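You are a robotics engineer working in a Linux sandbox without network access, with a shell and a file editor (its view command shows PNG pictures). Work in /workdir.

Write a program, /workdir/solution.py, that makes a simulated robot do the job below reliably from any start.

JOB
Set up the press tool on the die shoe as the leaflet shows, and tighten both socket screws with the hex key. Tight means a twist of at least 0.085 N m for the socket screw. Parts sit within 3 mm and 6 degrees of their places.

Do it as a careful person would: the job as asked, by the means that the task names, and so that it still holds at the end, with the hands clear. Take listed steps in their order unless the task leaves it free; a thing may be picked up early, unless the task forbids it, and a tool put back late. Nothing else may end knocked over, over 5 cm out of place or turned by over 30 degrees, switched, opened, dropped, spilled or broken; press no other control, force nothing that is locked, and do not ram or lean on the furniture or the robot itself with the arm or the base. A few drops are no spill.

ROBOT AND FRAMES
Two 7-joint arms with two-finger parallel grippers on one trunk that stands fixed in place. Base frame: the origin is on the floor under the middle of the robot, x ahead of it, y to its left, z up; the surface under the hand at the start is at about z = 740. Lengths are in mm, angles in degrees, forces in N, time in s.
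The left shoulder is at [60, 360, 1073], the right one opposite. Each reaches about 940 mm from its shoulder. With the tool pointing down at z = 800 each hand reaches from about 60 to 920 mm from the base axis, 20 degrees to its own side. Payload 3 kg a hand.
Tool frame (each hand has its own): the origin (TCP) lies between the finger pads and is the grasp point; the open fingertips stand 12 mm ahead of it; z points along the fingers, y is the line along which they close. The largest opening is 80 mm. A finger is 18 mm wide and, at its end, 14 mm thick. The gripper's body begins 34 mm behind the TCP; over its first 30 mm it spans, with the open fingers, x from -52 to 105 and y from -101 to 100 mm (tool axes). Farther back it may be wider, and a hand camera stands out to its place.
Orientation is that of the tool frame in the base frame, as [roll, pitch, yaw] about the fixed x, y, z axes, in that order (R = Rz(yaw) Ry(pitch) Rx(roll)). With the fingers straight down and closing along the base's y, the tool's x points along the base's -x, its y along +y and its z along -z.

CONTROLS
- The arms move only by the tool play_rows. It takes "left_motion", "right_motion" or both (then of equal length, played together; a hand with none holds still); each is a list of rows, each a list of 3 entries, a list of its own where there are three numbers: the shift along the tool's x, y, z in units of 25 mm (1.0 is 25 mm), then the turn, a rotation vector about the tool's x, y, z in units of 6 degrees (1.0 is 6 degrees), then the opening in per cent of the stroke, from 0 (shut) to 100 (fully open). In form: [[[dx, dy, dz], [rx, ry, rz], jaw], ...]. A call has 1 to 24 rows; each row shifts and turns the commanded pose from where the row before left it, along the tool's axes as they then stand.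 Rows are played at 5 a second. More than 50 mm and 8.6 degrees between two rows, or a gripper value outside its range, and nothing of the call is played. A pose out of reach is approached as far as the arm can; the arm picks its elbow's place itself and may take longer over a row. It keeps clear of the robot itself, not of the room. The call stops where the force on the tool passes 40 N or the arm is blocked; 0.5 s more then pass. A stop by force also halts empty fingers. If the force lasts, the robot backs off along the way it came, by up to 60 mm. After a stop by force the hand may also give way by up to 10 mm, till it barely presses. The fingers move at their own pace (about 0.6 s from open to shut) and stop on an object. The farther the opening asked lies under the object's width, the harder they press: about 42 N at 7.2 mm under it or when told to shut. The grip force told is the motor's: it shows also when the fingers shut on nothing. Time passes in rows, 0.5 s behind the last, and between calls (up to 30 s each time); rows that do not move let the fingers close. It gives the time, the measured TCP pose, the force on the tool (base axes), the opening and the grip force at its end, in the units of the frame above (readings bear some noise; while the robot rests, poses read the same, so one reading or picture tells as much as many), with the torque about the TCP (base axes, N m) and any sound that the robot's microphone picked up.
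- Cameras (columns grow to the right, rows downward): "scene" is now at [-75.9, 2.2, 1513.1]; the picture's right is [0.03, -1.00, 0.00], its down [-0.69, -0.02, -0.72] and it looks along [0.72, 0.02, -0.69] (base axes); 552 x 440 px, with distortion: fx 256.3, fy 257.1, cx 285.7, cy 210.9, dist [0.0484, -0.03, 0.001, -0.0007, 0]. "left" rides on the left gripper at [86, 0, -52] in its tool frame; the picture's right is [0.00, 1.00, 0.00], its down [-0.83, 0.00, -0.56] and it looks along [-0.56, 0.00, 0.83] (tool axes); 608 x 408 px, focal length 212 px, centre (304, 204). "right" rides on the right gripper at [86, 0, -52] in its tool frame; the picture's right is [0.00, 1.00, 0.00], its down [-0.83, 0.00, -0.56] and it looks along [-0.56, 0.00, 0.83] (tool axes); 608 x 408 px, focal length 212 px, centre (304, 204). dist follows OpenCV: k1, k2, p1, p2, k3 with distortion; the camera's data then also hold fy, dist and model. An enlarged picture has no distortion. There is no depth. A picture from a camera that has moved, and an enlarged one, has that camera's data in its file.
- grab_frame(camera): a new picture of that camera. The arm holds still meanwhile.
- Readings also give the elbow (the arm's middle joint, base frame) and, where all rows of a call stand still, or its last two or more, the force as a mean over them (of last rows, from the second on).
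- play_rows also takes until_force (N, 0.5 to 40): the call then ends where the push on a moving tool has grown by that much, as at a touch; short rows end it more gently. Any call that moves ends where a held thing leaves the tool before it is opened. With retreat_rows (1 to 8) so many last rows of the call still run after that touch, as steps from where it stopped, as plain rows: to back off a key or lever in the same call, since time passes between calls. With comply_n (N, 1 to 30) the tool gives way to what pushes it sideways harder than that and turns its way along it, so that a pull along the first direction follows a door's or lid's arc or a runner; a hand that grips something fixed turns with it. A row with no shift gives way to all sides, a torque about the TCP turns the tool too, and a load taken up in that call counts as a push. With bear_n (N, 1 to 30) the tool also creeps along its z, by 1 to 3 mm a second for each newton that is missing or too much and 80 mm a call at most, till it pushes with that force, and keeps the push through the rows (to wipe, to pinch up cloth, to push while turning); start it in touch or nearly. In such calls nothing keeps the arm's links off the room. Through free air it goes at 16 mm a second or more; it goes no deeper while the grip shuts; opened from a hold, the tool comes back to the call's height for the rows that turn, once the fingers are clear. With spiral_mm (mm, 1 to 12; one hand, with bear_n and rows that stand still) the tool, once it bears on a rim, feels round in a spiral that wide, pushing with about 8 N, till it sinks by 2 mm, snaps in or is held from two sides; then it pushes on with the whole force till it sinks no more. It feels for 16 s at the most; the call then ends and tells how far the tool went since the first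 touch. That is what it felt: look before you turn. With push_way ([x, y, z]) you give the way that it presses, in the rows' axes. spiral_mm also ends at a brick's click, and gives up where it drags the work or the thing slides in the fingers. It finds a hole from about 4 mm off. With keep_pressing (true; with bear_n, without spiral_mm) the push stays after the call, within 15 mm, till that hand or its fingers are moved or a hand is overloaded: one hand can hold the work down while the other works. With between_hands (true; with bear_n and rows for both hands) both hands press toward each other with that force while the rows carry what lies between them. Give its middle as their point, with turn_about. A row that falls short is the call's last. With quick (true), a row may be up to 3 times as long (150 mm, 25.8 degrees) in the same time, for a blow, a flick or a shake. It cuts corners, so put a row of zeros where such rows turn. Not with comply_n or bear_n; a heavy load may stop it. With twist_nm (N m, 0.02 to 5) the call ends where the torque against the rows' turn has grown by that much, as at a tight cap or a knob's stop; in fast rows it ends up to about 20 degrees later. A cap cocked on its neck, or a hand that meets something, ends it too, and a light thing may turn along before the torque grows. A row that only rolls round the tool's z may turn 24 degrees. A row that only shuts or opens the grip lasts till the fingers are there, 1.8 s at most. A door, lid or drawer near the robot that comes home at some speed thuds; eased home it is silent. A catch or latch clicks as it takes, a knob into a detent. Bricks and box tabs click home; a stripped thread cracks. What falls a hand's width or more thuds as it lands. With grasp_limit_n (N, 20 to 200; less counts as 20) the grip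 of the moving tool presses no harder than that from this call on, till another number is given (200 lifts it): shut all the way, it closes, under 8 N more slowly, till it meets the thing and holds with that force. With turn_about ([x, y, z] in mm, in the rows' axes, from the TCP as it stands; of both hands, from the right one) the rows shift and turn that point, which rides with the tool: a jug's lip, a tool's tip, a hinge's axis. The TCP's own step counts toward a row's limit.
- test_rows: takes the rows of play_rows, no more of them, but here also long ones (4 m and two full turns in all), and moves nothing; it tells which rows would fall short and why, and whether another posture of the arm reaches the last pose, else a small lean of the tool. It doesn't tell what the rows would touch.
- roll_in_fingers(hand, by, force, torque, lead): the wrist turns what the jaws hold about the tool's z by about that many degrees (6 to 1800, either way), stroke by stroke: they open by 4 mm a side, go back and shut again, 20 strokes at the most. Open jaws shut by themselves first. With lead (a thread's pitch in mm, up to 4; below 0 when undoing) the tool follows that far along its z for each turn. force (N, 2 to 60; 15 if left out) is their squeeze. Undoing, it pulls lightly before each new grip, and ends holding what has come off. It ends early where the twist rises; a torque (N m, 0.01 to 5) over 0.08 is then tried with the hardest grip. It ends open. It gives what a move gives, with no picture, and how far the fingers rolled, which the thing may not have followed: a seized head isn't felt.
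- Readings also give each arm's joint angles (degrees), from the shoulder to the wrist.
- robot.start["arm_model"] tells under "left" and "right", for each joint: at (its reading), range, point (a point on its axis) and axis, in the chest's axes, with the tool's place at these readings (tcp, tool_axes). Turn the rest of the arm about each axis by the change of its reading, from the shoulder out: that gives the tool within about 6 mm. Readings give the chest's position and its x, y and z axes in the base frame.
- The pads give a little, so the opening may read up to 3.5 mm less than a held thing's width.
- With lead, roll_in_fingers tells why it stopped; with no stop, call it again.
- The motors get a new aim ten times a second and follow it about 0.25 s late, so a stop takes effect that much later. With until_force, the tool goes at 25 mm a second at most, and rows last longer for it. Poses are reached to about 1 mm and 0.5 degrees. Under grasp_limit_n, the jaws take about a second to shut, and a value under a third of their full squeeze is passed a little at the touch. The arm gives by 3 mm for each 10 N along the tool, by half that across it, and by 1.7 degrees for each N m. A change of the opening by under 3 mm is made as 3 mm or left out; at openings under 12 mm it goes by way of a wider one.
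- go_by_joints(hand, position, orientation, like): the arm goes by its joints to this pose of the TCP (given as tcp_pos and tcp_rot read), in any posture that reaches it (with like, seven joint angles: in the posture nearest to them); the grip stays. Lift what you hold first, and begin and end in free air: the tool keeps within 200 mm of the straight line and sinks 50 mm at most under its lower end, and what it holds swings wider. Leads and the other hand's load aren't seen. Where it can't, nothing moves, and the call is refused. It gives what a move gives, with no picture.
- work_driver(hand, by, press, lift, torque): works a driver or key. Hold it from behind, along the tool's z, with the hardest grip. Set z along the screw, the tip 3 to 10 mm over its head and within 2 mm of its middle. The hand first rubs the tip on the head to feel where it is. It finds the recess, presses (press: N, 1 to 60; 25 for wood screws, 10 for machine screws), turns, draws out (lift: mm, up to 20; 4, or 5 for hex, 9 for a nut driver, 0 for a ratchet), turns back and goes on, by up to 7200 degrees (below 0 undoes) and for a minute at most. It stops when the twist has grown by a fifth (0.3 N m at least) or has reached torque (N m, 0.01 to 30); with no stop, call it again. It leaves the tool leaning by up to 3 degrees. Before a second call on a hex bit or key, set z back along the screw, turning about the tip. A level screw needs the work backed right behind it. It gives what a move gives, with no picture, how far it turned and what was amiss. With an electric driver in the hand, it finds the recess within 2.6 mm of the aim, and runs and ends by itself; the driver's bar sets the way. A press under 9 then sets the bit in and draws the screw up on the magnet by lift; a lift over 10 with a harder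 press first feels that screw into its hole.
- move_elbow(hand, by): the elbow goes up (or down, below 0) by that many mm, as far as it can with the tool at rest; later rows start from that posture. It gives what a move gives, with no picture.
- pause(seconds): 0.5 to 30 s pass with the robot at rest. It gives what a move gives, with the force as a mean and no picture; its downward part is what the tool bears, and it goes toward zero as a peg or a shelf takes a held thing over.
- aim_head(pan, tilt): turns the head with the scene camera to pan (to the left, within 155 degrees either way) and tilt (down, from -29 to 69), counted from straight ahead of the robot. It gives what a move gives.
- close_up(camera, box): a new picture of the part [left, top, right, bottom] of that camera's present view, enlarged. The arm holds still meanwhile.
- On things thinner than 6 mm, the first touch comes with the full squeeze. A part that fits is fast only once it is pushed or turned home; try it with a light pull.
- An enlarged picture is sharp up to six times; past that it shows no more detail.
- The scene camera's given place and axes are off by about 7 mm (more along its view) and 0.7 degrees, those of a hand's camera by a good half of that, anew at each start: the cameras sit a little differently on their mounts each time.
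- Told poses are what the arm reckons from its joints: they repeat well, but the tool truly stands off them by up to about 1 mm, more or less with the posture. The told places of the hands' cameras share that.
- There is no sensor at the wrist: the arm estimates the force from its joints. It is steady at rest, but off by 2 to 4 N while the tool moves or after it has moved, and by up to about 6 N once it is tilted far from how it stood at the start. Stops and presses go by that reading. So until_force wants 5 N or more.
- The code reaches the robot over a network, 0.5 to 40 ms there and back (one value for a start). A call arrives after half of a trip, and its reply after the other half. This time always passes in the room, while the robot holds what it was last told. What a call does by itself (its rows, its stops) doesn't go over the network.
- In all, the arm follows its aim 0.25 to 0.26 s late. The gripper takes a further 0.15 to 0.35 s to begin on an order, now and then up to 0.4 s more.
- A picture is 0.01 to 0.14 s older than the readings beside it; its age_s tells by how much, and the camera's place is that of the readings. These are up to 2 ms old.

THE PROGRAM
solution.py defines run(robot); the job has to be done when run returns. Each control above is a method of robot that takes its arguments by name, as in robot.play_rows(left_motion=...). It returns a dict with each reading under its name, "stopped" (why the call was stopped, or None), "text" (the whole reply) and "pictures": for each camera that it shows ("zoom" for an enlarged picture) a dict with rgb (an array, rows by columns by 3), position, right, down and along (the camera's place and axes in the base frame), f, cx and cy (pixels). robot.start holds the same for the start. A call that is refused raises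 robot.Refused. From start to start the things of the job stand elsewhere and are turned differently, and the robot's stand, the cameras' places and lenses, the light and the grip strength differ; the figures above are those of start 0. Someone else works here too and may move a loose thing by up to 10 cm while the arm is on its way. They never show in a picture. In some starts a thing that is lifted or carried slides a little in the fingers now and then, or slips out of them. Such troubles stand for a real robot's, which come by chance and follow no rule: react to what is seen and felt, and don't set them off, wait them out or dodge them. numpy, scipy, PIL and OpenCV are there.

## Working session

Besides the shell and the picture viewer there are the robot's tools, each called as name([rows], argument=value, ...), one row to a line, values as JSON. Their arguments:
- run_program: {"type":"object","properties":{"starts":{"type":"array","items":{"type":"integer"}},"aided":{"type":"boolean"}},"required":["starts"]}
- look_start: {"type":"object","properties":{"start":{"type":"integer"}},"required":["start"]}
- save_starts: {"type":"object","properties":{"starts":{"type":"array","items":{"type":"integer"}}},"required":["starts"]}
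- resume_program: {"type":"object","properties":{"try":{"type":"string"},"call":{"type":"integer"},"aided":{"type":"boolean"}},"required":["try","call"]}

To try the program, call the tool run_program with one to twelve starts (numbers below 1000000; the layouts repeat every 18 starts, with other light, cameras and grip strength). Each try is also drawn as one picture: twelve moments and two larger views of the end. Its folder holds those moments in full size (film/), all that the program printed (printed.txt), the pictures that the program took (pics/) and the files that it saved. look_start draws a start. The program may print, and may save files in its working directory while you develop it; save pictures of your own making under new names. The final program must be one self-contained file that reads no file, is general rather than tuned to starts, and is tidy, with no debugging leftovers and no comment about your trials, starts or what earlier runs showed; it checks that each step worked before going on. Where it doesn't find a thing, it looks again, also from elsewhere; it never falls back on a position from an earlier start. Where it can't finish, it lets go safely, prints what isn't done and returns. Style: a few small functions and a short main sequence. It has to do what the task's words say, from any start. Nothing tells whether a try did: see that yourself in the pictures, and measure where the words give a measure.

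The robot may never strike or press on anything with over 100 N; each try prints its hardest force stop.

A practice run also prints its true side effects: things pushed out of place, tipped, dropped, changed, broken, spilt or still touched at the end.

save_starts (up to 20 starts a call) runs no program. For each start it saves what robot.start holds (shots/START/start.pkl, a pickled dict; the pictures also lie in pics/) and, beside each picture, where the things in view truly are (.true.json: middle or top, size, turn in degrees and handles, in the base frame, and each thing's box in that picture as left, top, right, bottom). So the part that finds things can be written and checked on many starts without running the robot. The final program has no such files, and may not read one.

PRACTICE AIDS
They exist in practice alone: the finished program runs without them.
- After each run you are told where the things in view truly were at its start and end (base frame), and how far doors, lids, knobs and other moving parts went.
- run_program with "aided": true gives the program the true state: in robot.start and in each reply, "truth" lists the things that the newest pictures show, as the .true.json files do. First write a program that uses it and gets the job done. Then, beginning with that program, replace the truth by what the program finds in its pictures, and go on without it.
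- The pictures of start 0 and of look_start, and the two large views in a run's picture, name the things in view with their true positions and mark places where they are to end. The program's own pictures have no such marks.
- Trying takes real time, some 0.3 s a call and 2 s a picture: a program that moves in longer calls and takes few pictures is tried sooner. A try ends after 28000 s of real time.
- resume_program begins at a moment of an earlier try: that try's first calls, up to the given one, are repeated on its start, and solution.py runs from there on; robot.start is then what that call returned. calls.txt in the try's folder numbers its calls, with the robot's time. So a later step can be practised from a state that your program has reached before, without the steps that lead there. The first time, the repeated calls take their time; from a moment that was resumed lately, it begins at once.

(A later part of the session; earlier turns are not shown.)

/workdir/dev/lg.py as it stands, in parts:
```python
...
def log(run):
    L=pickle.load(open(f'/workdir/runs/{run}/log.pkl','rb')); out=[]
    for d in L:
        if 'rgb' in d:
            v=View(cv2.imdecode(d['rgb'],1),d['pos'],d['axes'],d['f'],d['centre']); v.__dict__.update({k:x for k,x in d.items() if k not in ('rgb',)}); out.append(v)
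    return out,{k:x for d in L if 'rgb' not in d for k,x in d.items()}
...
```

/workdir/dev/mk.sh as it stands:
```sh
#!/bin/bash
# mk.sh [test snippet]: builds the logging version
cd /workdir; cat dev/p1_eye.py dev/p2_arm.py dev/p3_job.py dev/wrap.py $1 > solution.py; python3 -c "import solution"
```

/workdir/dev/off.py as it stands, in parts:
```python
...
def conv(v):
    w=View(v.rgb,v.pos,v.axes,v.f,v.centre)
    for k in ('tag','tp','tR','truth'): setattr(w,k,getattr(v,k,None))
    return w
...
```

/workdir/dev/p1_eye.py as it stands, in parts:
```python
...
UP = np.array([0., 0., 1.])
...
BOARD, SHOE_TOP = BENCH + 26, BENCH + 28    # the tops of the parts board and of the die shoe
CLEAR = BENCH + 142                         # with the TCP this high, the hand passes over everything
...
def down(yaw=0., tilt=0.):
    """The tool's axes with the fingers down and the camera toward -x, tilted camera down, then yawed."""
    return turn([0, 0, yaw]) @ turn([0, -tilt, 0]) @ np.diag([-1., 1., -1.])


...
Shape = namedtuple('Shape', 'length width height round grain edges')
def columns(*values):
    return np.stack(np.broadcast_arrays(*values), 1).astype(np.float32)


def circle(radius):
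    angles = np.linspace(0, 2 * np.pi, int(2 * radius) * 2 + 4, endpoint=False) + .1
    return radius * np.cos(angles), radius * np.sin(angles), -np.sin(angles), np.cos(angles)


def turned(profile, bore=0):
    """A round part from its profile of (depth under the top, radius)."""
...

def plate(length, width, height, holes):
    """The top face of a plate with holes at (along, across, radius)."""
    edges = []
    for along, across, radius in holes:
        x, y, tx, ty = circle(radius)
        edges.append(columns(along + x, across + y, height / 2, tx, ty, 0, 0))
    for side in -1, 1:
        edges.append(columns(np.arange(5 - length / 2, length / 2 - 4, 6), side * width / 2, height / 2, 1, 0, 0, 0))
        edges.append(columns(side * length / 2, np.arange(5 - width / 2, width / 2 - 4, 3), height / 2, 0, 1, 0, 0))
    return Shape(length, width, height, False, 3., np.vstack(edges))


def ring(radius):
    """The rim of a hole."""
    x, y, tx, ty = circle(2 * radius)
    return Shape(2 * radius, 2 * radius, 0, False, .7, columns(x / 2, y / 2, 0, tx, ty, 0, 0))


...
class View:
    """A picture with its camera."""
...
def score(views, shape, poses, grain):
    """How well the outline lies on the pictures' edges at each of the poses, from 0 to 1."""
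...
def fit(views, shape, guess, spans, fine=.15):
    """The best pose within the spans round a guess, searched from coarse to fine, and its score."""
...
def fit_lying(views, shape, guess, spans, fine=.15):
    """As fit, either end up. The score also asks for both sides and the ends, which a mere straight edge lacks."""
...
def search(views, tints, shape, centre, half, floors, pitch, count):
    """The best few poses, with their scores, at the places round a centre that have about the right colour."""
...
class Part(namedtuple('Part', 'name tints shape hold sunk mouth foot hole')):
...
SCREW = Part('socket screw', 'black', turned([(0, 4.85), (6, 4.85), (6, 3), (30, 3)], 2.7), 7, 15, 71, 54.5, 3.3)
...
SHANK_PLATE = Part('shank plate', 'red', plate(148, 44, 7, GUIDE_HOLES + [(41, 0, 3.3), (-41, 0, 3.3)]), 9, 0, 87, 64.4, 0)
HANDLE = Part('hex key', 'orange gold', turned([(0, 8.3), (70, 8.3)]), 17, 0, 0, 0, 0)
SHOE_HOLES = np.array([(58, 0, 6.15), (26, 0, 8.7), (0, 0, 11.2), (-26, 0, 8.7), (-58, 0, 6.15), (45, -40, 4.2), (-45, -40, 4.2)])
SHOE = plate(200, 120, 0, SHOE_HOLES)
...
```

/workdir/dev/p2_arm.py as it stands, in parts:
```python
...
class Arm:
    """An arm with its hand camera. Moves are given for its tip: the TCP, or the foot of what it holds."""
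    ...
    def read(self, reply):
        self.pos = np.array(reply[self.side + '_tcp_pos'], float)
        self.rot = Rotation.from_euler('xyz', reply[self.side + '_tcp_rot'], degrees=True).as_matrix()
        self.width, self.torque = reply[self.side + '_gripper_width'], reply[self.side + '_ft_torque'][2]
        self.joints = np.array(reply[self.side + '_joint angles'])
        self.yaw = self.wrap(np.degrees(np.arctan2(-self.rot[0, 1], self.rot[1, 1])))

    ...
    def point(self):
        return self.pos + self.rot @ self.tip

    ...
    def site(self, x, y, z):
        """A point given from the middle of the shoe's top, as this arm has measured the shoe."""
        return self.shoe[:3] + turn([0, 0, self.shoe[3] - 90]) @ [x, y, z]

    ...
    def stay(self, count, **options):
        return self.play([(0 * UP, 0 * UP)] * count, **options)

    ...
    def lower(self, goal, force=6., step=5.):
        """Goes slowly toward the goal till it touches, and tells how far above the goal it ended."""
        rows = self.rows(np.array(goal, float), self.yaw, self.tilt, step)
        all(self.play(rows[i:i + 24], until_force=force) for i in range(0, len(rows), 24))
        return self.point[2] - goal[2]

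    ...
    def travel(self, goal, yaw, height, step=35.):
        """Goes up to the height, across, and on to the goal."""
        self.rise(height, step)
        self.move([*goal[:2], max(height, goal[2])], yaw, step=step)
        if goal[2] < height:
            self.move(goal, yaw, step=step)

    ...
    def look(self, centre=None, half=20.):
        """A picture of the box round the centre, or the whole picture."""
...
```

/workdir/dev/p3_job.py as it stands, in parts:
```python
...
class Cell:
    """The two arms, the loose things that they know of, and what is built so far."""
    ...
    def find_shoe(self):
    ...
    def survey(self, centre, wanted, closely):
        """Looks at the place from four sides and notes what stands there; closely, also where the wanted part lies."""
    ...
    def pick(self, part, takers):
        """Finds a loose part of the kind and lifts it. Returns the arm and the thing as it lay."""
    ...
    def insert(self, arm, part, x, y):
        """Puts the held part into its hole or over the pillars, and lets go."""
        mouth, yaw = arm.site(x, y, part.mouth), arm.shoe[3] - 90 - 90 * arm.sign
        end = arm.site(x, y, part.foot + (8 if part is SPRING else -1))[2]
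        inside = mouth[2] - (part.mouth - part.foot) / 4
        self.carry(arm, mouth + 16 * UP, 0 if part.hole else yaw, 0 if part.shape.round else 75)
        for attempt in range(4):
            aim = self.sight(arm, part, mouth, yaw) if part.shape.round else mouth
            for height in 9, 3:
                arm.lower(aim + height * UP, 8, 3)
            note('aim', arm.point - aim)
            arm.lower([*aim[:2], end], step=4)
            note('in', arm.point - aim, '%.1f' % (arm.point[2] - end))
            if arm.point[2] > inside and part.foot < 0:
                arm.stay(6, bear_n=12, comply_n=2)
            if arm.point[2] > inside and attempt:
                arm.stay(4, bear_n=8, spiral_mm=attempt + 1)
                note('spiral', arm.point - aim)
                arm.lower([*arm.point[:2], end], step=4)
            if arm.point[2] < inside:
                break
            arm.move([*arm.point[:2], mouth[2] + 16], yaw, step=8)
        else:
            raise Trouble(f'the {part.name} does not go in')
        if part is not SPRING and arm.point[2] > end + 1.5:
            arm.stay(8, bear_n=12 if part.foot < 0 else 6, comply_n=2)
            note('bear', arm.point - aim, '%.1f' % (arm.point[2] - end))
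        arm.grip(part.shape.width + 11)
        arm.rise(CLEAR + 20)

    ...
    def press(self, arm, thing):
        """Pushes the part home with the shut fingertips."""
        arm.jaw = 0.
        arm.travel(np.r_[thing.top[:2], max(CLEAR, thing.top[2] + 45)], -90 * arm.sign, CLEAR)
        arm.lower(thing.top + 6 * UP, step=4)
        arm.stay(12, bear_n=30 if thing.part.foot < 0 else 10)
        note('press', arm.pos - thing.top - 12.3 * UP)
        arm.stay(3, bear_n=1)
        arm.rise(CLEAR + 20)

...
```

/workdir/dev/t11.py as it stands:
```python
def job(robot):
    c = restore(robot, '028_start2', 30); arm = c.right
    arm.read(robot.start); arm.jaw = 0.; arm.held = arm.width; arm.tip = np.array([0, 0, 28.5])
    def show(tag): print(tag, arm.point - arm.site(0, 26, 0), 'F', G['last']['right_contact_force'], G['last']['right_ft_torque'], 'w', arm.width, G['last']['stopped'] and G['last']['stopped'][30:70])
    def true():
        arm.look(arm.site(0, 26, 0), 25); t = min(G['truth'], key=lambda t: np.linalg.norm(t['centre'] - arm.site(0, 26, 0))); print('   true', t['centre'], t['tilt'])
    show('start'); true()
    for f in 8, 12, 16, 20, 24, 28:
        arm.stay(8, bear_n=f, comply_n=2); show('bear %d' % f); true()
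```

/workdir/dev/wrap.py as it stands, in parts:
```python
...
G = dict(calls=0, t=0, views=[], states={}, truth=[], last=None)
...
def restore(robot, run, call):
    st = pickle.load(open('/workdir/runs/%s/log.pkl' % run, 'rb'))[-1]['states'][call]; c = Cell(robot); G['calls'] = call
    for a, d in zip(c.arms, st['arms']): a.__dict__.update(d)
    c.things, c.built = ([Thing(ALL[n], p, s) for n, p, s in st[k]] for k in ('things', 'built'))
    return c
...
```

```bash
cd /workdir; sed -i "s/c = Cell(robot); G\['calls'\] = call/c = Cell(robot); G['calls'] = call; G['last'] = robot.start/" dev/wrap.py; dev/mk.sh dev/t11.py
```

```text
(no output)
```

resume_program(try="028_start2", call=59, aided=true)

```text
start 2: the program ran to its end; ended at 117 s after 13 calls; force stops 0; side effects: pt die l is still touched; picture: runs/030_start2/film.png
truly, at the start (base frame, mm): large die button middle [597.0, -157.0, 778.0], turned -66.0 degrees; large punch middle [661.0, -258.0, 771.0], turned -90.0 degrees; small die button middle [702.0, -276.0, 778.0], turned -172.0 degrees; small punch middle [661.0, -148.0, 771.0], turned -90.0 degrees; small die button middle [589.0, -236.0, 778.0], turned 174.0 degrees; small punch middle [661.0, -203.0, 771.0], turned -90.0 degrees; guide pillar middle [817.0, -203.0, 800.0], turned -90.0 degrees; gauge pin middle [583.0, -313.0, 764.0], turned -90.0 degrees; die spring middle [697.0, -157.0, 781.0], turned -97.0 degrees; guide pillar middle [817.0, -258.0, 800.0], turned -90.0 degrees; gauge pin middle [661.0, -313.0, 764.0], turned -90.0 degrees; die spring middle [702.0, -229.0, 781.0], turned 21.0 degrees; stripper plate middle [703.0, 260.0, 764.0], turned -90.0 degrees; punch plate middle [618.0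, 260.0, 767.0], turned -90.0 degrees; shank plate middle [788.0, 260.0, 778.0], turned -90.0 degrees; socket screw middle [739.0, -258.0, 766.0], turned -90.0 degrees
truly, at the end (base frame, mm): large die button middle [597.0, -157.0, 778.0], turned -66.0 degrees; small die button middle [738.0, 46.0, 769.0], turned 164.0 degrees; small die button middle [589.0, -236.0, 778.0], turned 174.0 degrees; die spring middle [697.0, -157.0, 781.0], turned -97.0 degrees; stripper plate middle [703.0, 260.0, 764.0], turned -90.0 degrees; punch plate middle [618.0, 260.0, 767.0], turned -90.0 degrees; shank plate middle [788.0, 260.0, 778.0], turned -90.0 degrees; press tool leaflet middle [989.0, -17.0, 873.0], turned -91.0 degrees; spindle washer middle [588.0, 460.0, 763.0], turned -90.0 degrees; spindle bush middle [588.0, 530.0, 756.0], turned -90.0 degrees; wing nut middle [643.0, 495.0, 762.0], turned -90.0 degrees; pin cap middle [698.0, 495.0, 758.0], turned -90.0 degrees; pin cap middle [698.0, 452.0, 758.0], turned -90.0 degrees; pin cap middle [698.0, 538.0, 758.0], turned -90.0 degrees; latch bar middle [596.0, 680.0, 764.0], turned -90.0 degrees; three-pin cam middle [778.0, 496.0, 762.0], turned -90.0 degrees
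start [ 0.23 -0.02 -3.8 ] F [3.1, 3.5, -5.0] [0.11, -0.12, 0.11] w 16.0  the force on the tool changed by as muc
bear 8 [ 0.28 -0.12 -4.1 ] F [0.0, 0.8, 7.7] [0.05, 0.0, 0.05] w 16.0 None
bear 12 [ 0.38 -0.07 -5.4 ] F [0.5, 0.4, 10.6] [0.07, -0.03, 0.06] w 16.0 None
bear 16 [ 0.28 -0.02 -5.9 ] F [1.5, 1.7, 14.2] [0.1, -0.07, 0.07] w 16.0 None
bear 20 [ 0.53  0.08 -8.5 ] F [-1.0, 0.4, 19.5] [0.03, 0.04, 0.08] w 16.0 None
bear 24 [  0.38  -0.22 -15.7 ] F [-2.0, 0.7, 21.2] [-0.13, 0.01, 0.13] w 16.0 None
bear 28 [  0.38  -0.07 -16.4 ] F [-1.3, 1.1, 28.1] [-0.03, 0.16, 0.13] w 16.0 None
END 43 117.1
```

```bash
cd /workdir; grep -v TRUE runs/030_start2/log.txt | cut -c1-170
```

```text
start [ 0.23 -0.02 -3.8 ] F [3.1, 3.5, -5.0] [0.11, -0.12, 0.11] w 16.0  the force on the tool changed by as muc
   true [738.0, 46.0, 776.0] 0
bear 8 [ 0.28 -0.12 -4.1 ] F [0.0, 0.8, 7.7] [0.05, 0.0, 0.05] w 16.0 None
   true [738.0, 46.0, 776.0] 0
bear 12 [ 0.38 -0.07 -5.4 ] F [0.5, 0.4, 10.6] [0.07, -0.03, 0.06] w 16.0 None
   true [738.0, 46.0, 775.0] 0
bear 16 [ 0.28 -0.02 -5.9 ] F [1.5, 1.7, 14.2] [0.1, -0.07, 0.07] w 16.0 None
   true [738.0, 46.0, 774.0] 1
bear 20 [ 0.53  0.08 -8.5 ] F [-1.0, 0.4, 19.5] [0.03, 0.04, 0.08] w 16.0 None
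   true [738.0, 46.0, 772.0] 0
bear 24 [  0.38  -0.22 -15.7 ] F [-2.0, 0.7, 21.2] [-0.13, 0.01, 0.13] w 16.0 None
   true [738.0, 46.0, 770.0] 0
bear 28 [  0.38  -0.07 -16.4 ] F [-1.3, 1.1, 28.1] [-0.03, 0.16, 0.13] w 16.0 None
   true [738.0, 46.0, 769.0] 0
END 43 117.1
```

```bash
cd /workdir; cat > dev/t12.py <<'E'
def job(robot):
    c = restore(robot, '028_start2', 30); arm = c.right
    arm.read(robot.start); arm.jaw = 0.
    def show(tag): print(tag, arm.point - arm.site(0, 26, 22.3), 'F', G['last']['right_contact_force'], G['last']['right_ft_torque'], 'w', arm.width, G['last']['stopped'] and G['last']['stopped'][30:70], file=sys.stderr)
    def true():
        arm.look(arm.site(0, 26, 0), 25); t = min(G['truth'], key=lambda t: np.linalg.norm(t['centre'] - arm.site(0, 26, 0))); print('   true', t['centre'], t['tilt'], file=sys.stderr)
    top = arm.site(0, 26, 18.5)
    arm.travel(np.r_[top[:2], CLEAR], 90, CLEAR); arm.lower(top + 6 * UP, step=4)
    show('start'); true()
    for f in 15, 25, 30, 30, 30:
        arm.stay(10, bear_n=f, comply_n=2); show('bear %d' % f); true()
E
sed -i 's/, file=sys.stderr//' dev/t12.py; dev/mk.sh dev/t12.py
```

```text
(no output)
```

resume_program(try="028_start2", call=67, aided=true)

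```text
start 2: the program ran to its end; ended at 137 s after 13 calls; force stops 0; side effects: pt die l is still touched; picture: runs/031_start2/film.png
truly, at the start (base frame, mm): large die button middle [597.0, -157.0, 778.0], turned -66.0 degrees; large punch middle [661.0, -258.0, 771.0], turned -90.0 degrees; small die button middle [702.0, -276.0, 778.0], turned -172.0 degrees; small punch middle [661.0, -148.0, 771.0], turned -90.0 degrees; small die button middle [589.0, -236.0, 778.0], turned 174.0 degrees; small punch middle [661.0, -203.0, 771.0], turned -90.0 degrees; guide pillar middle [817.0, -203.0, 800.0], turned -90.0 degrees; gauge pin middle [583.0, -313.0, 764.0], turned -90.0 degrees; die spring middle [697.0, -157.0, 781.0], turned -97.0 degrees; guide pillar middle [817.0, -258.0, 800.0], turned -90.0 degrees; gauge pin middle [661.0, -313.0, 764.0], turned -90.0 degrees; die spring middle [702.0, -229.0, 781.0], turned 21.0 degrees; stripper plate middle [703.0, 260.0, 764.0], turned -90.0 degrees; punch plate middle [618.0, 260.0, 767.0], turned -90.0 degrees; shank plate middle [788.0, 260.0, 778.0], turned -90.0 degrees; socket screw middle [739.0, -258.0, 766.0], turned -90.0 degrees
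truly, at the end (base frame, mm): large die button middle [597.0, -157.0, 778.0], turned -66.0 degrees; small die button middle [738.0, 46.0, 766.0], turned 160.0 degrees; small die button middle [589.0, -236.0, 778.0], turned 174.0 degrees; die spring middle [697.0, -157.0, 781.0], turned -97.0 degrees; stripper plate middle [703.0, 260.0, 764.0], turned -90.0 degrees; punch plate middle [618.0, 260.0, 767.0], turned -90.0 degrees; shank plate middle [788.0, 260.0, 778.0], turned -90.0 degrees; press tool leaflet middle [989.0, -17.0, 873.0], turned -91.0 degrees; spindle washer middle [588.0, 460.0, 763.0], turned -90.0 degrees; spindle bush middle [588.0, 530.0, 756.0], turned -90.0 degrees; wing nut middle [643.0, 495.0, 762.0], turned -90.0 degrees; pin cap middle [698.0, 495.0, 758.0], turned -90.0 degrees; pin cap middle [698.0, 452.0, 758.0], turned -90.0 degrees; pin cap middle [698.0, 538.0, 758.0], turned -90.0 degrees; latch bar middle [596.0, 680.0, 764.0], turned -90.0 degrees; three-pin cam middle [778.0, 496.0, 762.0], turned -90.0 degrees
start [0.28 0.78 8.5 ] F [0.4, -0.2, 2.0] [-0.13, 0.02, 0.03] w 0.0 : the force on the tool changed by as mu
bear 15 [-0.22  0.48  8.  ] F [0.0, 0.6, 14.1] [-0.08, 0.02, -0.01] w 0.0 None
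bear 25 [-0.22  0.68  0.  ] F [-2.5, -0.8, 23.5] [-0.24, -0.03, 0.1] w 0.0 None
bear 30 [-0.12  0.78 -0.1 ] F [1.1, 0.6, 29.4] [-0.19, 0.0, 0.1] w 0.0 None
bear 30 [-0.12  0.78 -0.1 ] F [0.7, 0.6, 29.6] [-0.2, -0.01, 0.1] w 0.0 None
bear 30 [-0.12  0.78 -0.1 ] F [-0.5, -0.1, 31.2] [-0.21, -0.01, 0.11] w 0.0 None
END 43 136.8
```

```bash
cd /workdir; grep -v TRUE runs/031_start2/log.txt | cut -c1-170
```

```text
start [0.28 0.78 8.5 ] F [0.4, -0.2, 2.0] [-0.13, 0.02, 0.03] w 0.0 : the force on the tool changed by as mu
   true [738.0, 46.0, 775.0] 1
bear 15 [-0.22  0.48  8.  ] F [0.0, 0.6, 14.1] [-0.08, 0.02, -0.01] w 0.0 None
   true [738.0, 46.0, 774.0] 1
bear 25 [-0.22  0.68  0.  ] F [-2.5, -0.8, 23.5] [-0.24, -0.03, 0.1] w 0.0 None
   true [738.0, 46.0, 766.0] 0
bear 30 [-0.12  0.78 -0.1 ] F [1.1, 0.6, 29.4] [-0.19, 0.0, 0.1] w 0.0 None
   true [738.0, 46.0, 766.0] 0
bear 30 [-0.12  0.78 -0.1 ] F [0.7, 0.6, 29.6] [-0.2, -0.01, 0.1] w 0.0 None
   true [738.0, 46.0, 766.0] 0
bear 30 [-0.12  0.78 -0.1 ] F [-0.5, -0.1, 31.2] [-0.21, -0.01, 0.11] w 0.0 None
   true [738.0, 46.0, 766.0] 0
END 43 136.8
```

```bash
cd /workdir; python3 - <<'E'
s = open('dev/p3_job.py').read()
s = s.replace("""        arm.stay(12, bear_n=30 if thing.part.foot < 0 else 10)
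""", """        for force in (12, 22, 30) if thing.part.foot < 0 else (10,):
            arm.stay(7, bear_n=force, comply_n=2)
""").replace("arm.stay(8, bear_n=12 if part.foot < 0 else 6, comply_n=2)", "arm.stay(8, bear_n=17 if part.foot < 0 else 6, comply_n=2)")
open('dev/p3_job.py', 'w').write(s)
E
grep -n 'inspect\|grasp' runs/028_start4/log.txt | tail -2;  grep -n 'inspect\|grasp' runs/028_start5/log.txt | tail -2; sed -n '745,760p' runs/028_start4/calls.txt
cat > dev/t13.py <<'E'
def job(robot):
    c = restore(robot, '028_start4', 518); arm = c.right
    arm.read(robot.start); arm.jaw = 0.; arm.held = arm.width; arm.tip = np.array([0, 0, 97.])
    def true(what):
        print('   true', [(t['name'], t['centre'], (arm.rot.T @ (t['centre'] - arm.pos)).round(1), t['tilt'], t.get('size')) for t in G['truth'] if 'key' in t['name']], arm.pos)
    arm.look(); true(0)
    arm.look(arm.point - 40 * arm.rot[:, 2], np.array([30, 30, 60])); true(0)
    arm.travel(arm.site(79, -333, 14), 0, SHOE_TOP + 105)
    arm.look(); true(0)
    arm.look(arm.point, 25); true(0)
    c.left.read(G['last']); c.left.travel(arm.site(60, -60, 200), -90, CLEAR + 100)
    c.left.look(arm.point + 50 * UP, 60); true(0)
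E
dev/mk.sh dev/t13.py
```

```text
216:   523 inspect [ 665.92 -412.36  838.74    0.13    0.  ] [('hex key', [667.7, -412.8, 837.1, 0.0, -0.3], 0.45)]
217:   523 grasp right [ 667.7  -412.85  840.39] 0.017746465926705667 30.6
208:   520 inspect [ 766.05 -364.23  838.5    -0.29    0.  ] [('hex key', [768.4, -363.9, 837.0, 179.8, -0.0], 0.48)]
209:   520 grasp right [ 768.43 -363.92  840.33] 359.79253230972904 30.6
745 1331.1 s play_rows
746 1332.4 s play_rows
747 1333.9 s play_rows
748 1335.3 s play_rows
749 1336.7 s play_rows
750 1337.8 s play_rows
751 1339.1 s play_rows
752 1340.0 s play_rows
753 1345.3 s play_rows
754 1346.4 s play_rows
755 1347.8 s play_rows
756 1349.5 s play_rows
757 1350.8 s play_rows
758 1352.2 s play_rows
759 1354.3 s play_rows
```

resume_program(try="028_start4", call=751, aided=true)

```text
start 4: the program ran to its end; ended at 1348 s after 8 calls; force stops 1, the hardest at 40 N; side effects: die key is still touched; picture: runs/032_start4/film.png
truly, at the start (base frame, mm): large die button middle [443.0, -333.0, 778.0], turned -13.0 degrees; large punch middle [511.0, -358.0, 771.0], turned -90.0 degrees; small die button middle [584.0, -241.0, 778.0], turned 180.0 degrees; small punch middle [511.0, -248.0, 771.0], turned -90.0 degrees; small die button middle [550.0, -386.0, 778.0], turned -50.0 degrees; small punch middle [511.0, -303.0, 771.0], turned -90.0 degrees; guide pillar middle [667.0, -303.0, 800.0], turned -90.0 degrees; gauge pin middle [433.0, -413.0, 764.0], turned -90.0 degrees; die spring middle [630.0, -267.0, 781.0], turned 94.0 degrees; guide pillar middle [667.0, -358.0, 800.0], turned -90.0 degrees; gauge pin middle [511.0, -413.0, 764.0], turned -90.0 degrees; die spring middle [621.0, -361.0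, 781.0], turned 95.0 degrees; stripper plate middle [553.0, 160.0, 764.0], turned -90.0 degrees; punch plate middle [468.0, 160.0, 767.0], turned -90.0 degrees; shank plate middle [638.0, 160.0, 778.0], turned -90.0 degrees; socket screw middle [589.0, -358.0, 766.0], turned -90.0 degrees
truly, at the end (base frame, mm): large die button middle [588.0, -80.0, 766.0], turned -13.0 degrees; large punch middle [588.0, -80.0, 806.0], turned -93.0 degrees; small die button middle [588.0, -54.0, 766.0], turned -179.0 degrees; small punch middle [587.0, -106.0, 806.0], turned -95.0 degrees; small die button middle [588.0, -106.0, 766.0], turned -60.0 degrees; small punch middle [589.0, -54.0, 806.0], turned -93.0 degrees; guide pillar middle [587.0, -138.0, 800.0], turned -80.0 degrees; gauge pin middle [628.0, -125.0, 773.0], turned -90.0 degrees; die spring middle [587.0, -138.0, 798.0], turned 89.0 degrees; guide pillar middle [589.0, -22.0, 800.0], turned -84.0 degrees; gauge pin middle [628.0, -35.0, 773.0], turned -90.0 degrees; die spring middle [589.0, -22.0, 798.0], turned 97.0 degrees; stripper plate middle [588.0, -80.0, 780.0], turned -91.0 degrees; punch plate middle [588.0, -80.0, 818.0], turned -92.0 degrees; shank plate middle [588.0, -80.0, 848.0], turned -92.0 degrees; socket screw middle [587.0, -121.0, 830.0], turned -78.0 degrees
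Traceback (most recent call last):
KeyError: 'left_tcp_pos'
END 526 1347.8
```

```bash
cd /workdir; cat runs/032_start4/log.txt | cut -c1-170; cat dev/lg.py; python3 dev/lg.py 032_start4 0 1 2 3 4
```

```text
   519 TRUE in hand shank plate [-11.3 -39.   98.7] 0 w 15.9
   true [] [ 587.2 -120.6  946.7]
   520 TRUE in hand shank plate [-11.3 -39.   98.7] 0 w 15.9
   true [] [ 587.2 -120.6  946.7]
   521 q left [67.7, -16.2, -78.3, 127.8, -19.1, 57.1, -44.5] [560.0, 480.0, 1030.3]
   525 TRUE in hand guide pillar [ 79.7 274.6  79.6] 1 w 15.9
   true [] [ 665.9 -413.   879. ]
   526 TRUE in hand guide pillar [ 79.7 274.6  79.6] 1 w 15.9
   true [] [ 665.9 -413.   879. ]
Traceback (most recent call last):
  File "solution.py", line 868, in run
    try: job(Spy(robot))
         ~~~^^^^^^^^^^^^
  File "solution.py", line 882, in job
    c.left.read(G['last']); c.left.travel(arm.site(60, -60, 200), -90, CLEAR + 100)
    ~~~~~~~~~~~^^^^^^^^^^^
  File "solution.py", line 251, in read
    self.pos = np.array(reply[self.side + '_tcp_pos'], float)
                        ~~~~~^^^^^^^^^^^^^^^^^^^^^^^^
KeyError: 'left_tcp_pos'
END 526 1347.8
import sys; sys.path.insert(0,'/workdir/dev')
from core import *
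def log(run):
    L=pickle.load(open(f'/workdir/runs/{run}/log.pkl','rb')); out=[]
    for d in L:
        if 'rgb' in d:
            v=View(cv2.imdecode(d['rgb'],1),d['pos'],d['axes'],d['f'],d['centre']); v.__dict__.update({k:x for k,x in d.items() if k not in ('rgb',)}); out.append(v)
    return out,{k:x for d in L if 'rgb' not in d for k,x in d.items()}
def sheet(views,cols=4,w=300,out='/tmp/m.png'):
    ims=[]
    for i,v in views:
        im=cv2.rotate(v.rgb[:,:,::-1],cv2.ROTATE_180); s=w/max(im.shape[:2]); im=cv2.resize(im,None,fx=s,fy=s,interpolation=cv2.INTER_AREA)
        cv2.putText(im,'%d %s'%(i,v.tag),(2,12),0,.42,(0,255,255),1); ims.append(im)
    h=max(i.shape[0] for i in ims); M=np.zeros((h*((len(ims)+cols-1)//cols),w*cols,3),np.uint8)
    for k,im in enumerate(ims): M[k//cols*h:k//cols*h+im.shape[0],k%cols*w:k%cols*w+im.shape[1]]=im
    cv2.imwrite(out,M)
if __name__=='__main__':
    V,_=log(sys.argv[1])
    if len(sys.argv)==2: print(' | '.join('%d %s'%(i,v.tag) for i,v in enumerate(V)))
    else: sheet([(int(i),V[int(i)]) for i in sys.argv[2:]])Traceback (most recent call last):
  File "/workdir/dev/lg.py", line 20, in <module>
    else: sheet([(int(i),V[int(i)]) for i in sys.argv[2:]])
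                         ~^^^^^^^^
IndexError: list index out of range
```

View /tmp/m.png

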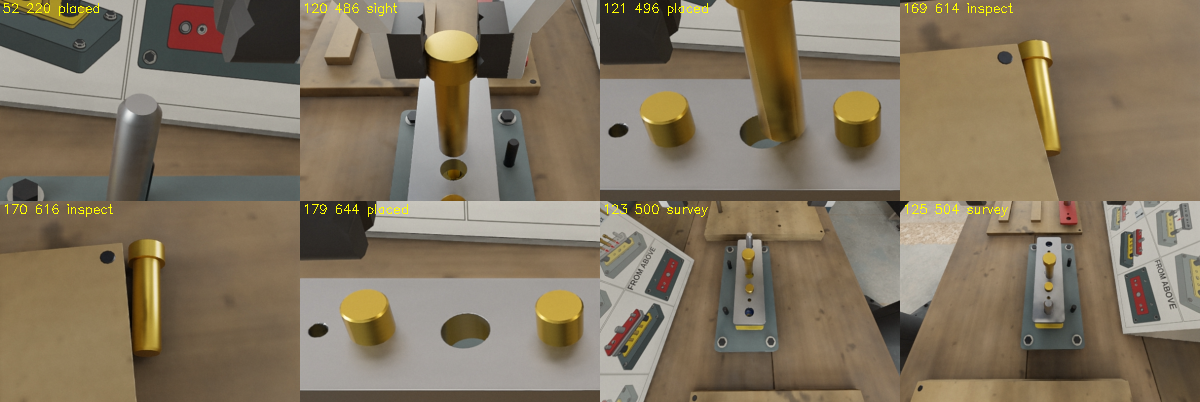

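```bash
cd /workdir; python3 dev/lg.py 032_start4 0 1 2 3; sed -i 's/def sheet(views,cols=4,w=300/def sheet(views,cols=4,w=int(__import__("os").environ.get("W",300))/' dev/lg.py; W=450 python3 dev/lg.py 032_start4 0 1 2 3
```

```text
(no output)
```

View /tmp/m.png

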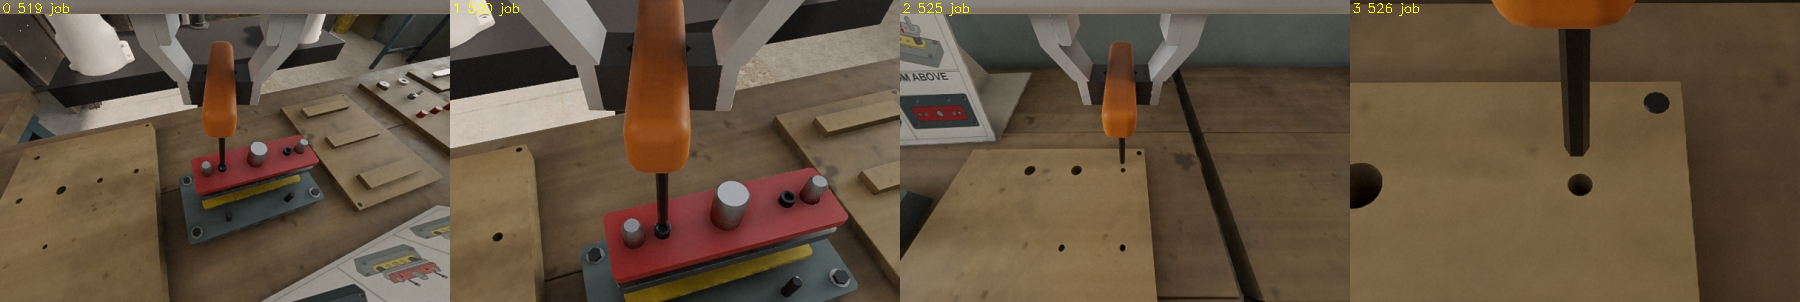

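```bash
cd /workdir
cat > dev/t14.py <<'E'
def job(robot):
    c = Cell(robot); c.find_shoe(); arm = c.right
    c.survey(arm.site(-38, -235, 0), SCREW, False)
    rise = Arm.rise
    def hook(s, *a):
        if s.held and not G.get('done'):
            G['done'] = 1; s.look(s.pos + s.rot @ [0, 0, 40], np.array([35, 12, 58]))
        return rise(s, *a)
    Arm.rise = hook
    arm, thing = c.pick(HANDLE, [arm]); arm.tip = np.array([0, 0, 96.]); home = arm.point.copy()
    arm.rise(SHOE_TOP + 14)
    for p, yaw in (arm.point, 0), (arm.site(0, 41, 60), 200), (arm.site(0, -41, 90), 200), (arm.site(0, -41, 90), 90):
        arm.travel(p, yaw, SHOE_TOP + 105); arm.look(arm.pos + arm.rot @ [0, 0, 40], np.array([35, 25, 58]))
E
dev/mk.sh dev/t14.py
```

```text
(no output)
```

run_program(starts=[8,9], aided=true)

```text
start 8: the program ran to its end; ended at 114 s after 68 calls; force stops 0; side effects: die key is still touched; picture: runs/033_start8/film.png
truly, at the start (base frame, mm): large die button middle [679.0, -223.0, 778.0], turned 167.0 degrees; large punch middle [611.0, -258.0, 771.0], turned -90.0 degrees; small die button middle [570.0, -200.0, 778.0], turned 40.0 degrees; small punch middle [611.0, -148.0, 771.0], turned -90.0 degrees; small die button middle [532.0, -156.0, 778.0], turned 143.0 degrees; small punch middle [611.0, -203.0, 771.0], turned -90.0 degrees; guide pillar middle [767.0, -203.0, 800.0], turned -90.0 degrees; gauge pin middle [533.0, -313.0, 764.0], turned -90.0 degrees; die spring middle [668.0, -173.0, 781.0], turned 178.0 degrees; guide pillar middle [767.0, -258.0, 800.0], turned -90.0 degrees; gauge pin middle [611.0, -313.0, 764.0], turned -90.0 degrees; die spring middle [536.0, -267.0, 781.0], turned 140.0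 degrees; stripper plate middle [653.0, 260.0, 764.0], turned -90.0 degrees; punch plate middle [568.0, 260.0, 767.0], turned -90.0 degrees; shank plate middle [738.0, 260.0, 778.0], turned -90.0 degrees; socket screw middle [689.0, -258.0, 766.0], turned -90.0 degrees
truly, at the end (base frame, mm): large die button middle [679.0, -223.0, 778.0], turned 167.0 degrees; large punch middle [611.0, -258.0, 771.0], turned -90.0 degrees; small die button middle [570.0, -200.0, 778.0], turned 40.0 degrees; small punch middle [611.0, -148.0, 771.0], turned -90.0 degrees; small die button middle [532.0, -156.0, 778.0], turned 143.0 degrees; small punch middle [611.0, -203.0, 771.0], turned -90.0 degrees; guide pillar middle [767.0, -203.0, 800.0], turned -90.0 degrees; die spring middle [668.0, -173.0, 781.0], turned 178.0 degrees; guide pillar middle [767.0, -258.0, 800.0], turned -90.0 degrees; gauge pin middle [611.0, -313.0, 764.0], turned -90.0 degrees; die spring middle [536.0, -267.0, 781.0], turned 140.0 degrees; stripper plate middle [653.0, 260.0, 764.0], turned -90.0 degrees; punch plate middle [568.0, 260.0, 767.0], turned -90.0 degrees; shank plate middle [738.0, 260.0, 778.0], turned -90.0 degrees; socket screw middle [689.0, -258.0, 766.0], turned -90.0 degrees; socket screw middle [689.0, -313.0, 766.0], turned -90.0 degrees
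END 68 113.6

start 9: the program ran to its end; ended at 117 s after 70 calls; force stops 0; side effects: die key is still touched; picture: runs/033_start9/film.png
truly, at the start (base frame, mm): large die button middle [469.0, -263.0, 778.0], turned 180.0 degrees; large punch middle [561.0, -358.0, 771.0], turned -90.0 degrees; small die button middle [658.0, -258.0, 778.0], turned 126.0 degrees; small punch middle [561.0, -248.0, 771.0], turned -90.0 degrees; small die button middle [515.0, -280.0, 778.0], turned -20.0 degrees; small punch middle [561.0, -303.0, 771.0], turned -90.0 degrees; guide pillar middle [717.0, -303.0, 800.0], turned -90.0 degrees; gauge pin middle [483.0, -413.0, 764.0], turned -90.0 degrees; die spring middle [657.0, -298.0, 781.0], turned -169.0 degrees; guide pillar middle [717.0, -358.0, 800.0], turned -90.0 degrees; gauge pin middle [561.0, -413.0, 764.0], turned -90.0 degrees; die spring middle [499.0, -367.0, 781.0], turned -168.0 degrees; stripper plate middle [603.0, 160.0, 764.0], turned -90.0 degrees; punch plate middle [518.0, 160.0, 767.0], turned -90.0 degrees; shank plate middle [688.0, 160.0, 778.0], turned -90.0 degrees; socket screw middle [639.0, -358.0, 766.0], turned -90.0 degrees
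truly, at the end (base frame, mm): large die button middle [469.0, -263.0, 778.0], turned 180.0 degrees; large punch middle [561.0, -358.0, 771.0], turned -90.0 degrees; small die button middle [658.0, -258.0, 778.0], turned 126.0 degrees; small punch middle [561.0, -248.0, 771.0], turned -90.0 degrees; small die button middle [515.0, -280.0, 778.0], turned -20.0 degrees; small punch middle [561.0, -303.0, 771.0], turned -90.0 degrees; guide pillar middle [717.0, -303.0, 800.0], turned -90.0 degrees; gauge pin middle [483.0, -413.0, 764.0], turned -90.0 degrees; die spring middle [657.0, -298.0, 781.0], turned -169.0 degrees; guide pillar middle [717.0, -358.0, 800.0], turned -90.0 degrees; gauge pin middle [561.0, -413.0, 764.0], turned -90.0 degrees; die spring middle [499.0, -367.0, 781.0], turned -168.0 degrees; stripper plate middle [603.0, 160.0, 764.0], turned -90.0 degrees; punch plate middle [518.0, 160.0, 767.0], turned -90.0 degrees; shank plate middle [688.0, 160.0, 778.0], turned -90.0 degrees; socket screw middle [639.0, -358.0, 766.0], turned -90.0 degrees
END 70 116.8
```

```bash
cd /workdir; cat dev/off.py; for s in 8 9; do grep -v ' q \|TRUE' runs/033_start$s/log.txt | cut -c1-200; done; python3 dev/lg.py 033_start8; W=420 python3 dev/lg.py 033_start8 16 17 18 19
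```

```text
import sys,time; sys.path.insert(0,'/workdir/dev')
import lg, sv, p1_eye as E
from p1_eye import *
np.set_printoptions(precision=2,suppress=True,linewidth=220)
def conv(v):
    w=View(v.rgb,v.pos,v.axes,v.f,v.centre)
    for k in ('tag','tp','tR','truth'): setattr(w,k,getattr(v,k,None))
    return w
P={p.name:p for p in vars(E).values() if isinstance(p,Part)}
def draw(v,shape,pose,col=(0,255,0),im=None):
    im=np.ascontiguousarray(v.rgb[:,:,::-1]).copy() if im is None else im
    pose=np.array(pose,float); al=axis_of(pose); eye=v.pos-pose[:3]; ac=np.cross(eye if shape.round else UP,al); ac/=np.linalg.norm(ac)
    e=shape.edges[shape.edges[:,6]*(eye@al)>=0]
    for u in v.project(pose[:3]+e[:,:3]@np.stack([al,ac,np.cross(al,ac)])): cv2.circle(im,(int(u[0]),int(u[1])),1,col,-1)
    return im
def tile(ims,cols=2,w=608,out='/tmp/m.png'):
    ims=[cv2.resize(i,None,fx=w/608,fy=w/608,interpolation=cv2.INTER_AREA) for i in ims]
    h=max(i.shape[0] for i in ims); w=max(i.shape[1] for i in ims); M=np.zeros((h*((len(ims)+cols-1)//cols),w*cols,3),np.uint8)
    for k,im in enumerate(ims): M[k//cols*h:k//cols*h+im.shape[0],k%cols*w:k%cols*w+im.shape[1]]=im
    cv2.imwrite(out,M)
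   3 shoe [690.39  21.86 768.    89.97   0.  ] 0.45921334208056913
   16 cal left [  3.85   0.34  -4.55  -0.15  -0.51   0.26 688.08  19.82 768.    90.04] 0.11685021172414017
   30 cal right [ -0.24  -2.71   1.97   0.12   0.17  -0.35 687.86  20.15 768.    90.15] 0.11157438000231179
   40 survey [ 650.47 -214.95  791.  ] [([689.0, -313.0, 765.0, 0.0, 90.0], 0.47)] 15
   45 inspect [ 767.21 -312.47  839.01    0.25    0.  ] [('hex key', [768.1, -312.6, 838.3, 0.3, -0.6], 0.51)]
   45 grasp right [ 768.08 -312.64  841.64] 0.2690797194317224 30.6
END 68 113.6
   3 shoe [638.54 -84.61 768.    90.49   0.  ] 0.45670126803094446
   16 cal left [  2.95  -3.44  -2.47  -0.32   0.22   0.17 636.89 -80.66 768.    90.06] 0.1038485111015775
   31 cal right [  2.43   4.     0.01  -0.16   0.07  -0.   637.99 -79.44 768.    90.13] 0.0793133689949084
   41 survey [ 600.53 -314.53  791.  ] [([639.0, -413.0, 764.0, 0.0, 90.0], 0.49)] 15
   46 inspect [ 717.37 -412.69  838.92    0.24    0.  ] [('hex key', [719.1, -413.0, 837.0, 180.3, 0.4], 0.48)]
   46 grasp right [ 719.12 -413.01  840.29] 360.3494033255321 30.6
END 70 116.8
0 3 find_shoe | 1 7 calibrate | 2 9 calibrate | 3 11 calibrate | 4 14 calibrate | 5 16 calibrate | 6 22 calibrate | 7 24 calibrate | 8 26 calibrate | 9 28 calibrate | 10 30 calibrate | 11 34 survey | 12 36 survey | 13 38 survey | 14 40 survey | 15 43 inspect | 16 45 inspect | 17 49 hook | 18 55 job | 19 60 job | 20 64 job | 21 68 job
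```

View /tmp/m.png

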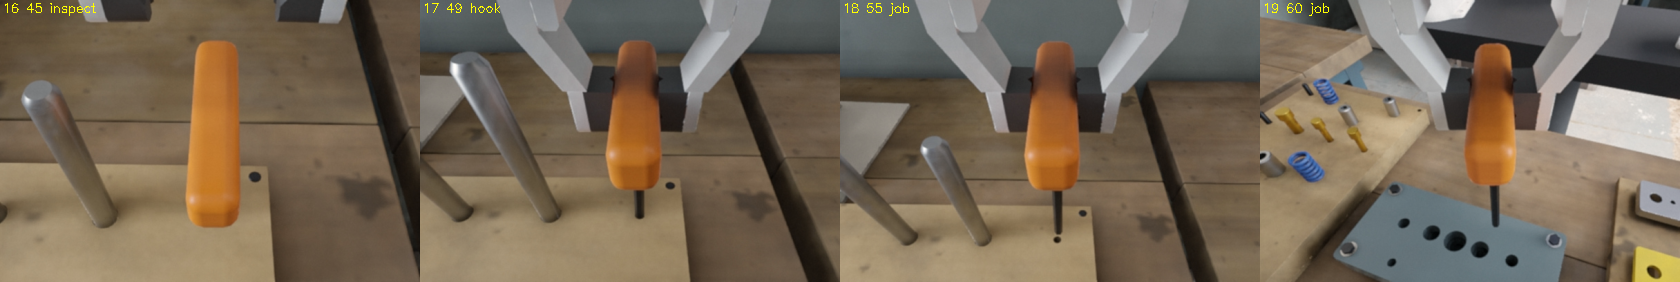

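```bash
cd /workdir; cat > /tmp/k.py <<'E'
import sys; sys.path.insert(0,'/workdir/dev')
from off import *
def wire(*lines):
    edges=[]
    for p,q,end in lines:
        p,q=np.array(p,float),np.array(q,float); n=np.linalg.norm(q-p)
        edges.append(columns(*np.linspace(p,q,12).T,*(q-p)/n,end))
    return Shape(70,16,16,False,1.4,np.vstack(edges))
D={}
for s,T in ((8,[767,-313,839]),(9,[717,-413,839])):
    V,_=lg.log('033_start%d'%s); V=[conv(v) for v in V]; D[s]=(V,np.r_[T,180,0.])
def prof(f,vals,idx):
    for s,(V,T) in D.items():
        for i in idx:
            sc=[score([V[i]],wire(*f(x)),T[None],.15)[0] for x in vals]; print(s,i,V[i].tag,'best %.2f %.2f'%(vals[np.argmax(sc)],max(sc)))
print('far top, along at facing 7'); prof(lambda a:[((-a,-4,7),(-a,4,7),0)],np.arange(29,39,.1),[15,16,17])
print('near bottom, along at facing -7'); prof(lambda a:[((a,-4,-7),(a,4,-7),0)],np.arange(31,37,.1),[15,16,17])
print('side+'); prof(lambda a:[((-28,a,5),(30,a,5),0)],np.arange(6.5,10,.1),[16,17])
print('side-'); prof(lambda a:[((-28,-a,5),(30,-a,5),0)],np.arange(6.5,10,.1),[16,17])
# in hand
for s,(V,T) in D.items():
    ref=V[17]; rel=ref.tR.T@(T[:3]-ref.tp); print('rel',rel)
    for v in V[18:]:
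        level=down()@v.tR.T; w=View(v.rgb,level@(v.pos-v.tp),level@v.axes,v.f,v.centre); p=np.r_[down()@rel,180,0]
        vals=np.arange(88,99,.1); sc=[score([w],wire(((1.2,-1,-a),(1.2,1,-a),0)),p[None],.15)[0] for a in vals]
        v2=np.arange(-3.5,3.5,.1); s2=np.array([score([w],wire(((0,a,-70),(0,a,-88),0)),p[None],.15)[0] for a in v2])
        v3=np.arange(29,39,.1); s3=[score([w],wire(((-a,-4,7),(-a,4,7),0)),p[None],.15)[0] for a in v3]
        print(v.tag,'tip %.1f %.2f'%(vals[np.argmax(sc)],max(sc)),'sides %.1f %.1f'%(v2[:28][s2[:28].argmax()],v2[42:][s2[42:].argmax()]),'far %.1f'%v3[np.argmax(s3)])
E
python3 /tmp/k.py
```

```text
far top, along at facing 7
8 15 43 inspect best 36.30 0.80
8 16 45 inspect best 35.70 0.80
8 17 49 hook best 37.90 0.76
9 15 44 inspect best 36.00 0.79
9 16 46 inspect best 35.70 0.80
9 17 50 hook best 38.80 0.80
near bottom, along at facing -7
8 15 43 inspect best 34.20 0.79
8 16 45 inspect best 34.80 0.83
8 17 49 hook best 33.60 0.56
9 15 44 inspect best 34.30 0.81
9 16 46 inspect best 34.70 0.83
9 17 50 hook best 33.80 0.53
side+
8 16 45 inspect best 7.70 0.82
8 17 49 hook best 7.50 0.54
9 16 46 inspect best 7.80 0.79
9 17 50 hook best 7.20 0.67
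side-
8 16 45 inspect best 8.10 0.78
8 17 49 hook best 8.70 0.64
9 16 46 inspect best 8.00 0.70
9 17 50 hook best 8.90 0.75
rel [ 1.49 -0.7   3.6 ]
55 job tip 93.5 0.71 sides -1.1 2.9 far 38.7
60 job tip 93.6 0.75 sides -2.2 2.9 far 38.9
64 job tip 94.2 0.69 sides -1.9 3.2 far 37.1
68 job tip 93.7 0.28 sides -0.8 2.0 far 38.9
rel [ 2.1 -0.7  1.5]
56 job tip 94.6 0.62 sides -3.2 0.7 far 38.8
62 job tip 92.8 0.65 sides -3.5 1.7 far 38.9
66 job tip 97.1 0.61 sides -3.2 1.6 far 38.9
70 job tip 98.9 0.46 sides -2.6 1.2 far 38.9
```

```bash
cd /workdir; python3 - <<'E'
s = open('dev/p1_eye.py').read()
a, b = s.index('def plate('), s.index('def ring(')
s = s[:a] + '''def lines(*ends):
    """Straight edges, each given as its two ends and the end of the thing from which it shows."""
    return np.vstack([columns(*np.linspace(a, b, 14).T, *np.subtract(b, a) / np.linalg.norm(np.subtract(b, a)), end) for a, b, end in ends])


def plate(length, width, height, holes):
    """The top face of a plate with holes at (along, across, radius)."""
    x, y, z = length / 2, width / 2, height / 2
    edges = [lines(((5 - x, s * y, z), (x - 5, s * y, z), 0), ((s * x, 5 - y, z), (s * x, y - 5, z), 0)) for s in (-1, 1)]
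    for along, across, radius in holes:
        x, y, tx, ty = circle(radius)
        edges.append(columns(along + x, across + y, z, tx, ty, 0, 0))
    return Shape(length, width, height, False, 3., np.vstack(edges))


''' + s[b:]
s = s.replace("np.linspace(a, b, 14)", "np.linspace(a, b, max(14, int(np.ptp([a, b], axis=0).max() / 6)))")
s = s.replace("""HANDLE = Part('hex key', 'orange gold', turned([(0, 8.3), (70, 8.3)]), 17, 0, 0, 0, 0)
""", """HANDLE = Part('hex key', 'orange gold', Shape(70, 16, 16, False, 1.4, np.vstack([lines(
    ((-28, 8 * s, 5.5), (28, 8 * s, 5.5), 0), ((-33.7 * s, -4, 7.75), (-33.7 * s, 4, 7.75), s),
    ((34.5 * s, -4, -7), (34.5 * s, 4, -7), s)) for s in (-1, 1)])), 17, 0, 0, 0, 0)
# The key as the hand camera sees it between the fingers: from its tip, with the handle's near end facing.
HELD_KEY = Shape(95, 16, 70, False, 1., lines(
    ((0, -1, 1.2), (0, 1, 1.2), 0), ((-3, -2.1, 0), (-28, -2.1, 0), 0), ((-3, 2.1, 0), (-28, 2.1, 0), 0),
    ((-102.75, -4, -33.7), (-102.75, 4, -33.7), 0), ((-88, -4, 34.5), (-88, 4, 34.5), 0),
    ((-100.5, -8, -28), (-100.5, -8, 28), 0), ((-100.5, 8, -28), (-100.5, 8, 28), 0)))
""")
open('dev/p1_eye.py', 'w').write(s)
E
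cat > /tmp/k.py <<'E'
import sys; sys.path.insert(0,'/workdir/dev')
from off import *
F=np.array([[0,0,1.],[0,-1,0],[1,0,0]])
for run,T,I,J in (('033_start8',[767,-313,840],[15,16],[18,19,20,21]),('033_start9',[717,-413,840],[15,16],[18,19,20,21]),('032_start4',None,None,[0,1,2])):
    V,_=lg.log(run); V=[conv(v) for v in V]
    if T:
        print(fit_lying([V[i] for i in I],HANDLE.shape,np.r_[T,0,0]+[1,1,-1,1,0],[3,3,3,4,3]))
        t=time.time(); print(search(V[11:15],HANDLE.tints,HANDLE.shape,np.array(T)+[-117,98,0],[180,140],[BOARD+66],0,4),time.time()-t)
        print('true tip',V[17].tR.T@(np.array(T)-[0,0,95]-V[17].tp))
    for j in J:
        v=V[j]; fr=F@v.tR.T; w=View(v.rgb,fr@(v.pos-v.tp),fr@v.axes,v.f,v.centre); t=time.time()
        p,m=fit([w],HELD_KEY,np.array([96,0,0,0,0.]),[5,2.5,8,1.5,6]); print(v.tag,F.T@p[:3],p[3:],'%.2f'%m,'%.1fs'%(time.time()-t))
E
python3 /tmp/k.py
```

```text
(array([ 766.77, -312.93,  839.62,    0.22,    1.55]), np.float64(0.652576105935233))
[(array([ 766.77, -312.86,  840.5 ,  180.1 ,    0.  ]), np.float64(0.6435871739541331)), (array([ 799.11, -297.46,  843.97,  360.55,    0.  ]), np.float64(0.23890674978062726)), (array([ 723.69, -312.42,  840.39,  179.17,    0.  ]), np.float64(0.17322746344975062)), (array([ 615.05, -181.51,  839.14,   85.43,    0.  ]), np.float64(0.14917622293744767))] 1.361384391784668
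true tip [ 1.16 -1.03 97.6 ]
55 job [ 1.19 -1.69 97.58] [ 0.85 -0.19] 0.72 0.2s
60 job [ 1.67 -0.9  96.94] [ 0.53 -0.21] 0.68 0.2s
64 job [ 1.29 -0.93 98.13] [0.46 0.01] 0.71 0.2s
68 job [ -8.58  -0.16 100.93] [-0.04  2.12] 0.52 0.2s
(array([ 717.19, -412.96,  839.07,  180.23,   -1.59]), np.float64(0.6271565301077706))
[(array([ 717.21, -413.08,  839.3 ,  180.46,    0.  ]), np.float64(0.6349723629211365)), (array([ 773.35, -235.71,  838.95,  258.68,    0.  ]), np.float64(0.20646044186183385)), (array([ 745.79, -397.34,  840.4 ,  359.44,    0.  ]), np.float64(0.2353525445834013)), (array([ 674.53, -413.55,  839.14,  180.87,    0.  ]), np.float64(0.19724370752062118))] 1.4694294929504395
true tip [ 2.1  -1.36 95.49]
56 job [ 2.06  0.49 95.36] [-0.13 -0.15] 0.70 0.2s
62 job [ 1.22  0.23 95.73] [ 0.07 -0.25] 0.74 0.2s
66 job [ 1.73  0.42 95.09] [-0.16  4.79] 0.72 0.2s
70 job [-7.83 -0.47 98.48] [0.34 3.12] 0.56 0.2s
519 job [ 2.51  0.09 94.41] [-0.14  0.38] 0.66 0.2s
520 job [ 0.68  0.97 96.65] [-0.61  0.29] 0.69 0.2s
525 job [-0.83 -0.04 95.6 ] [-0.06 -0.79] 0.73 0.2s
```

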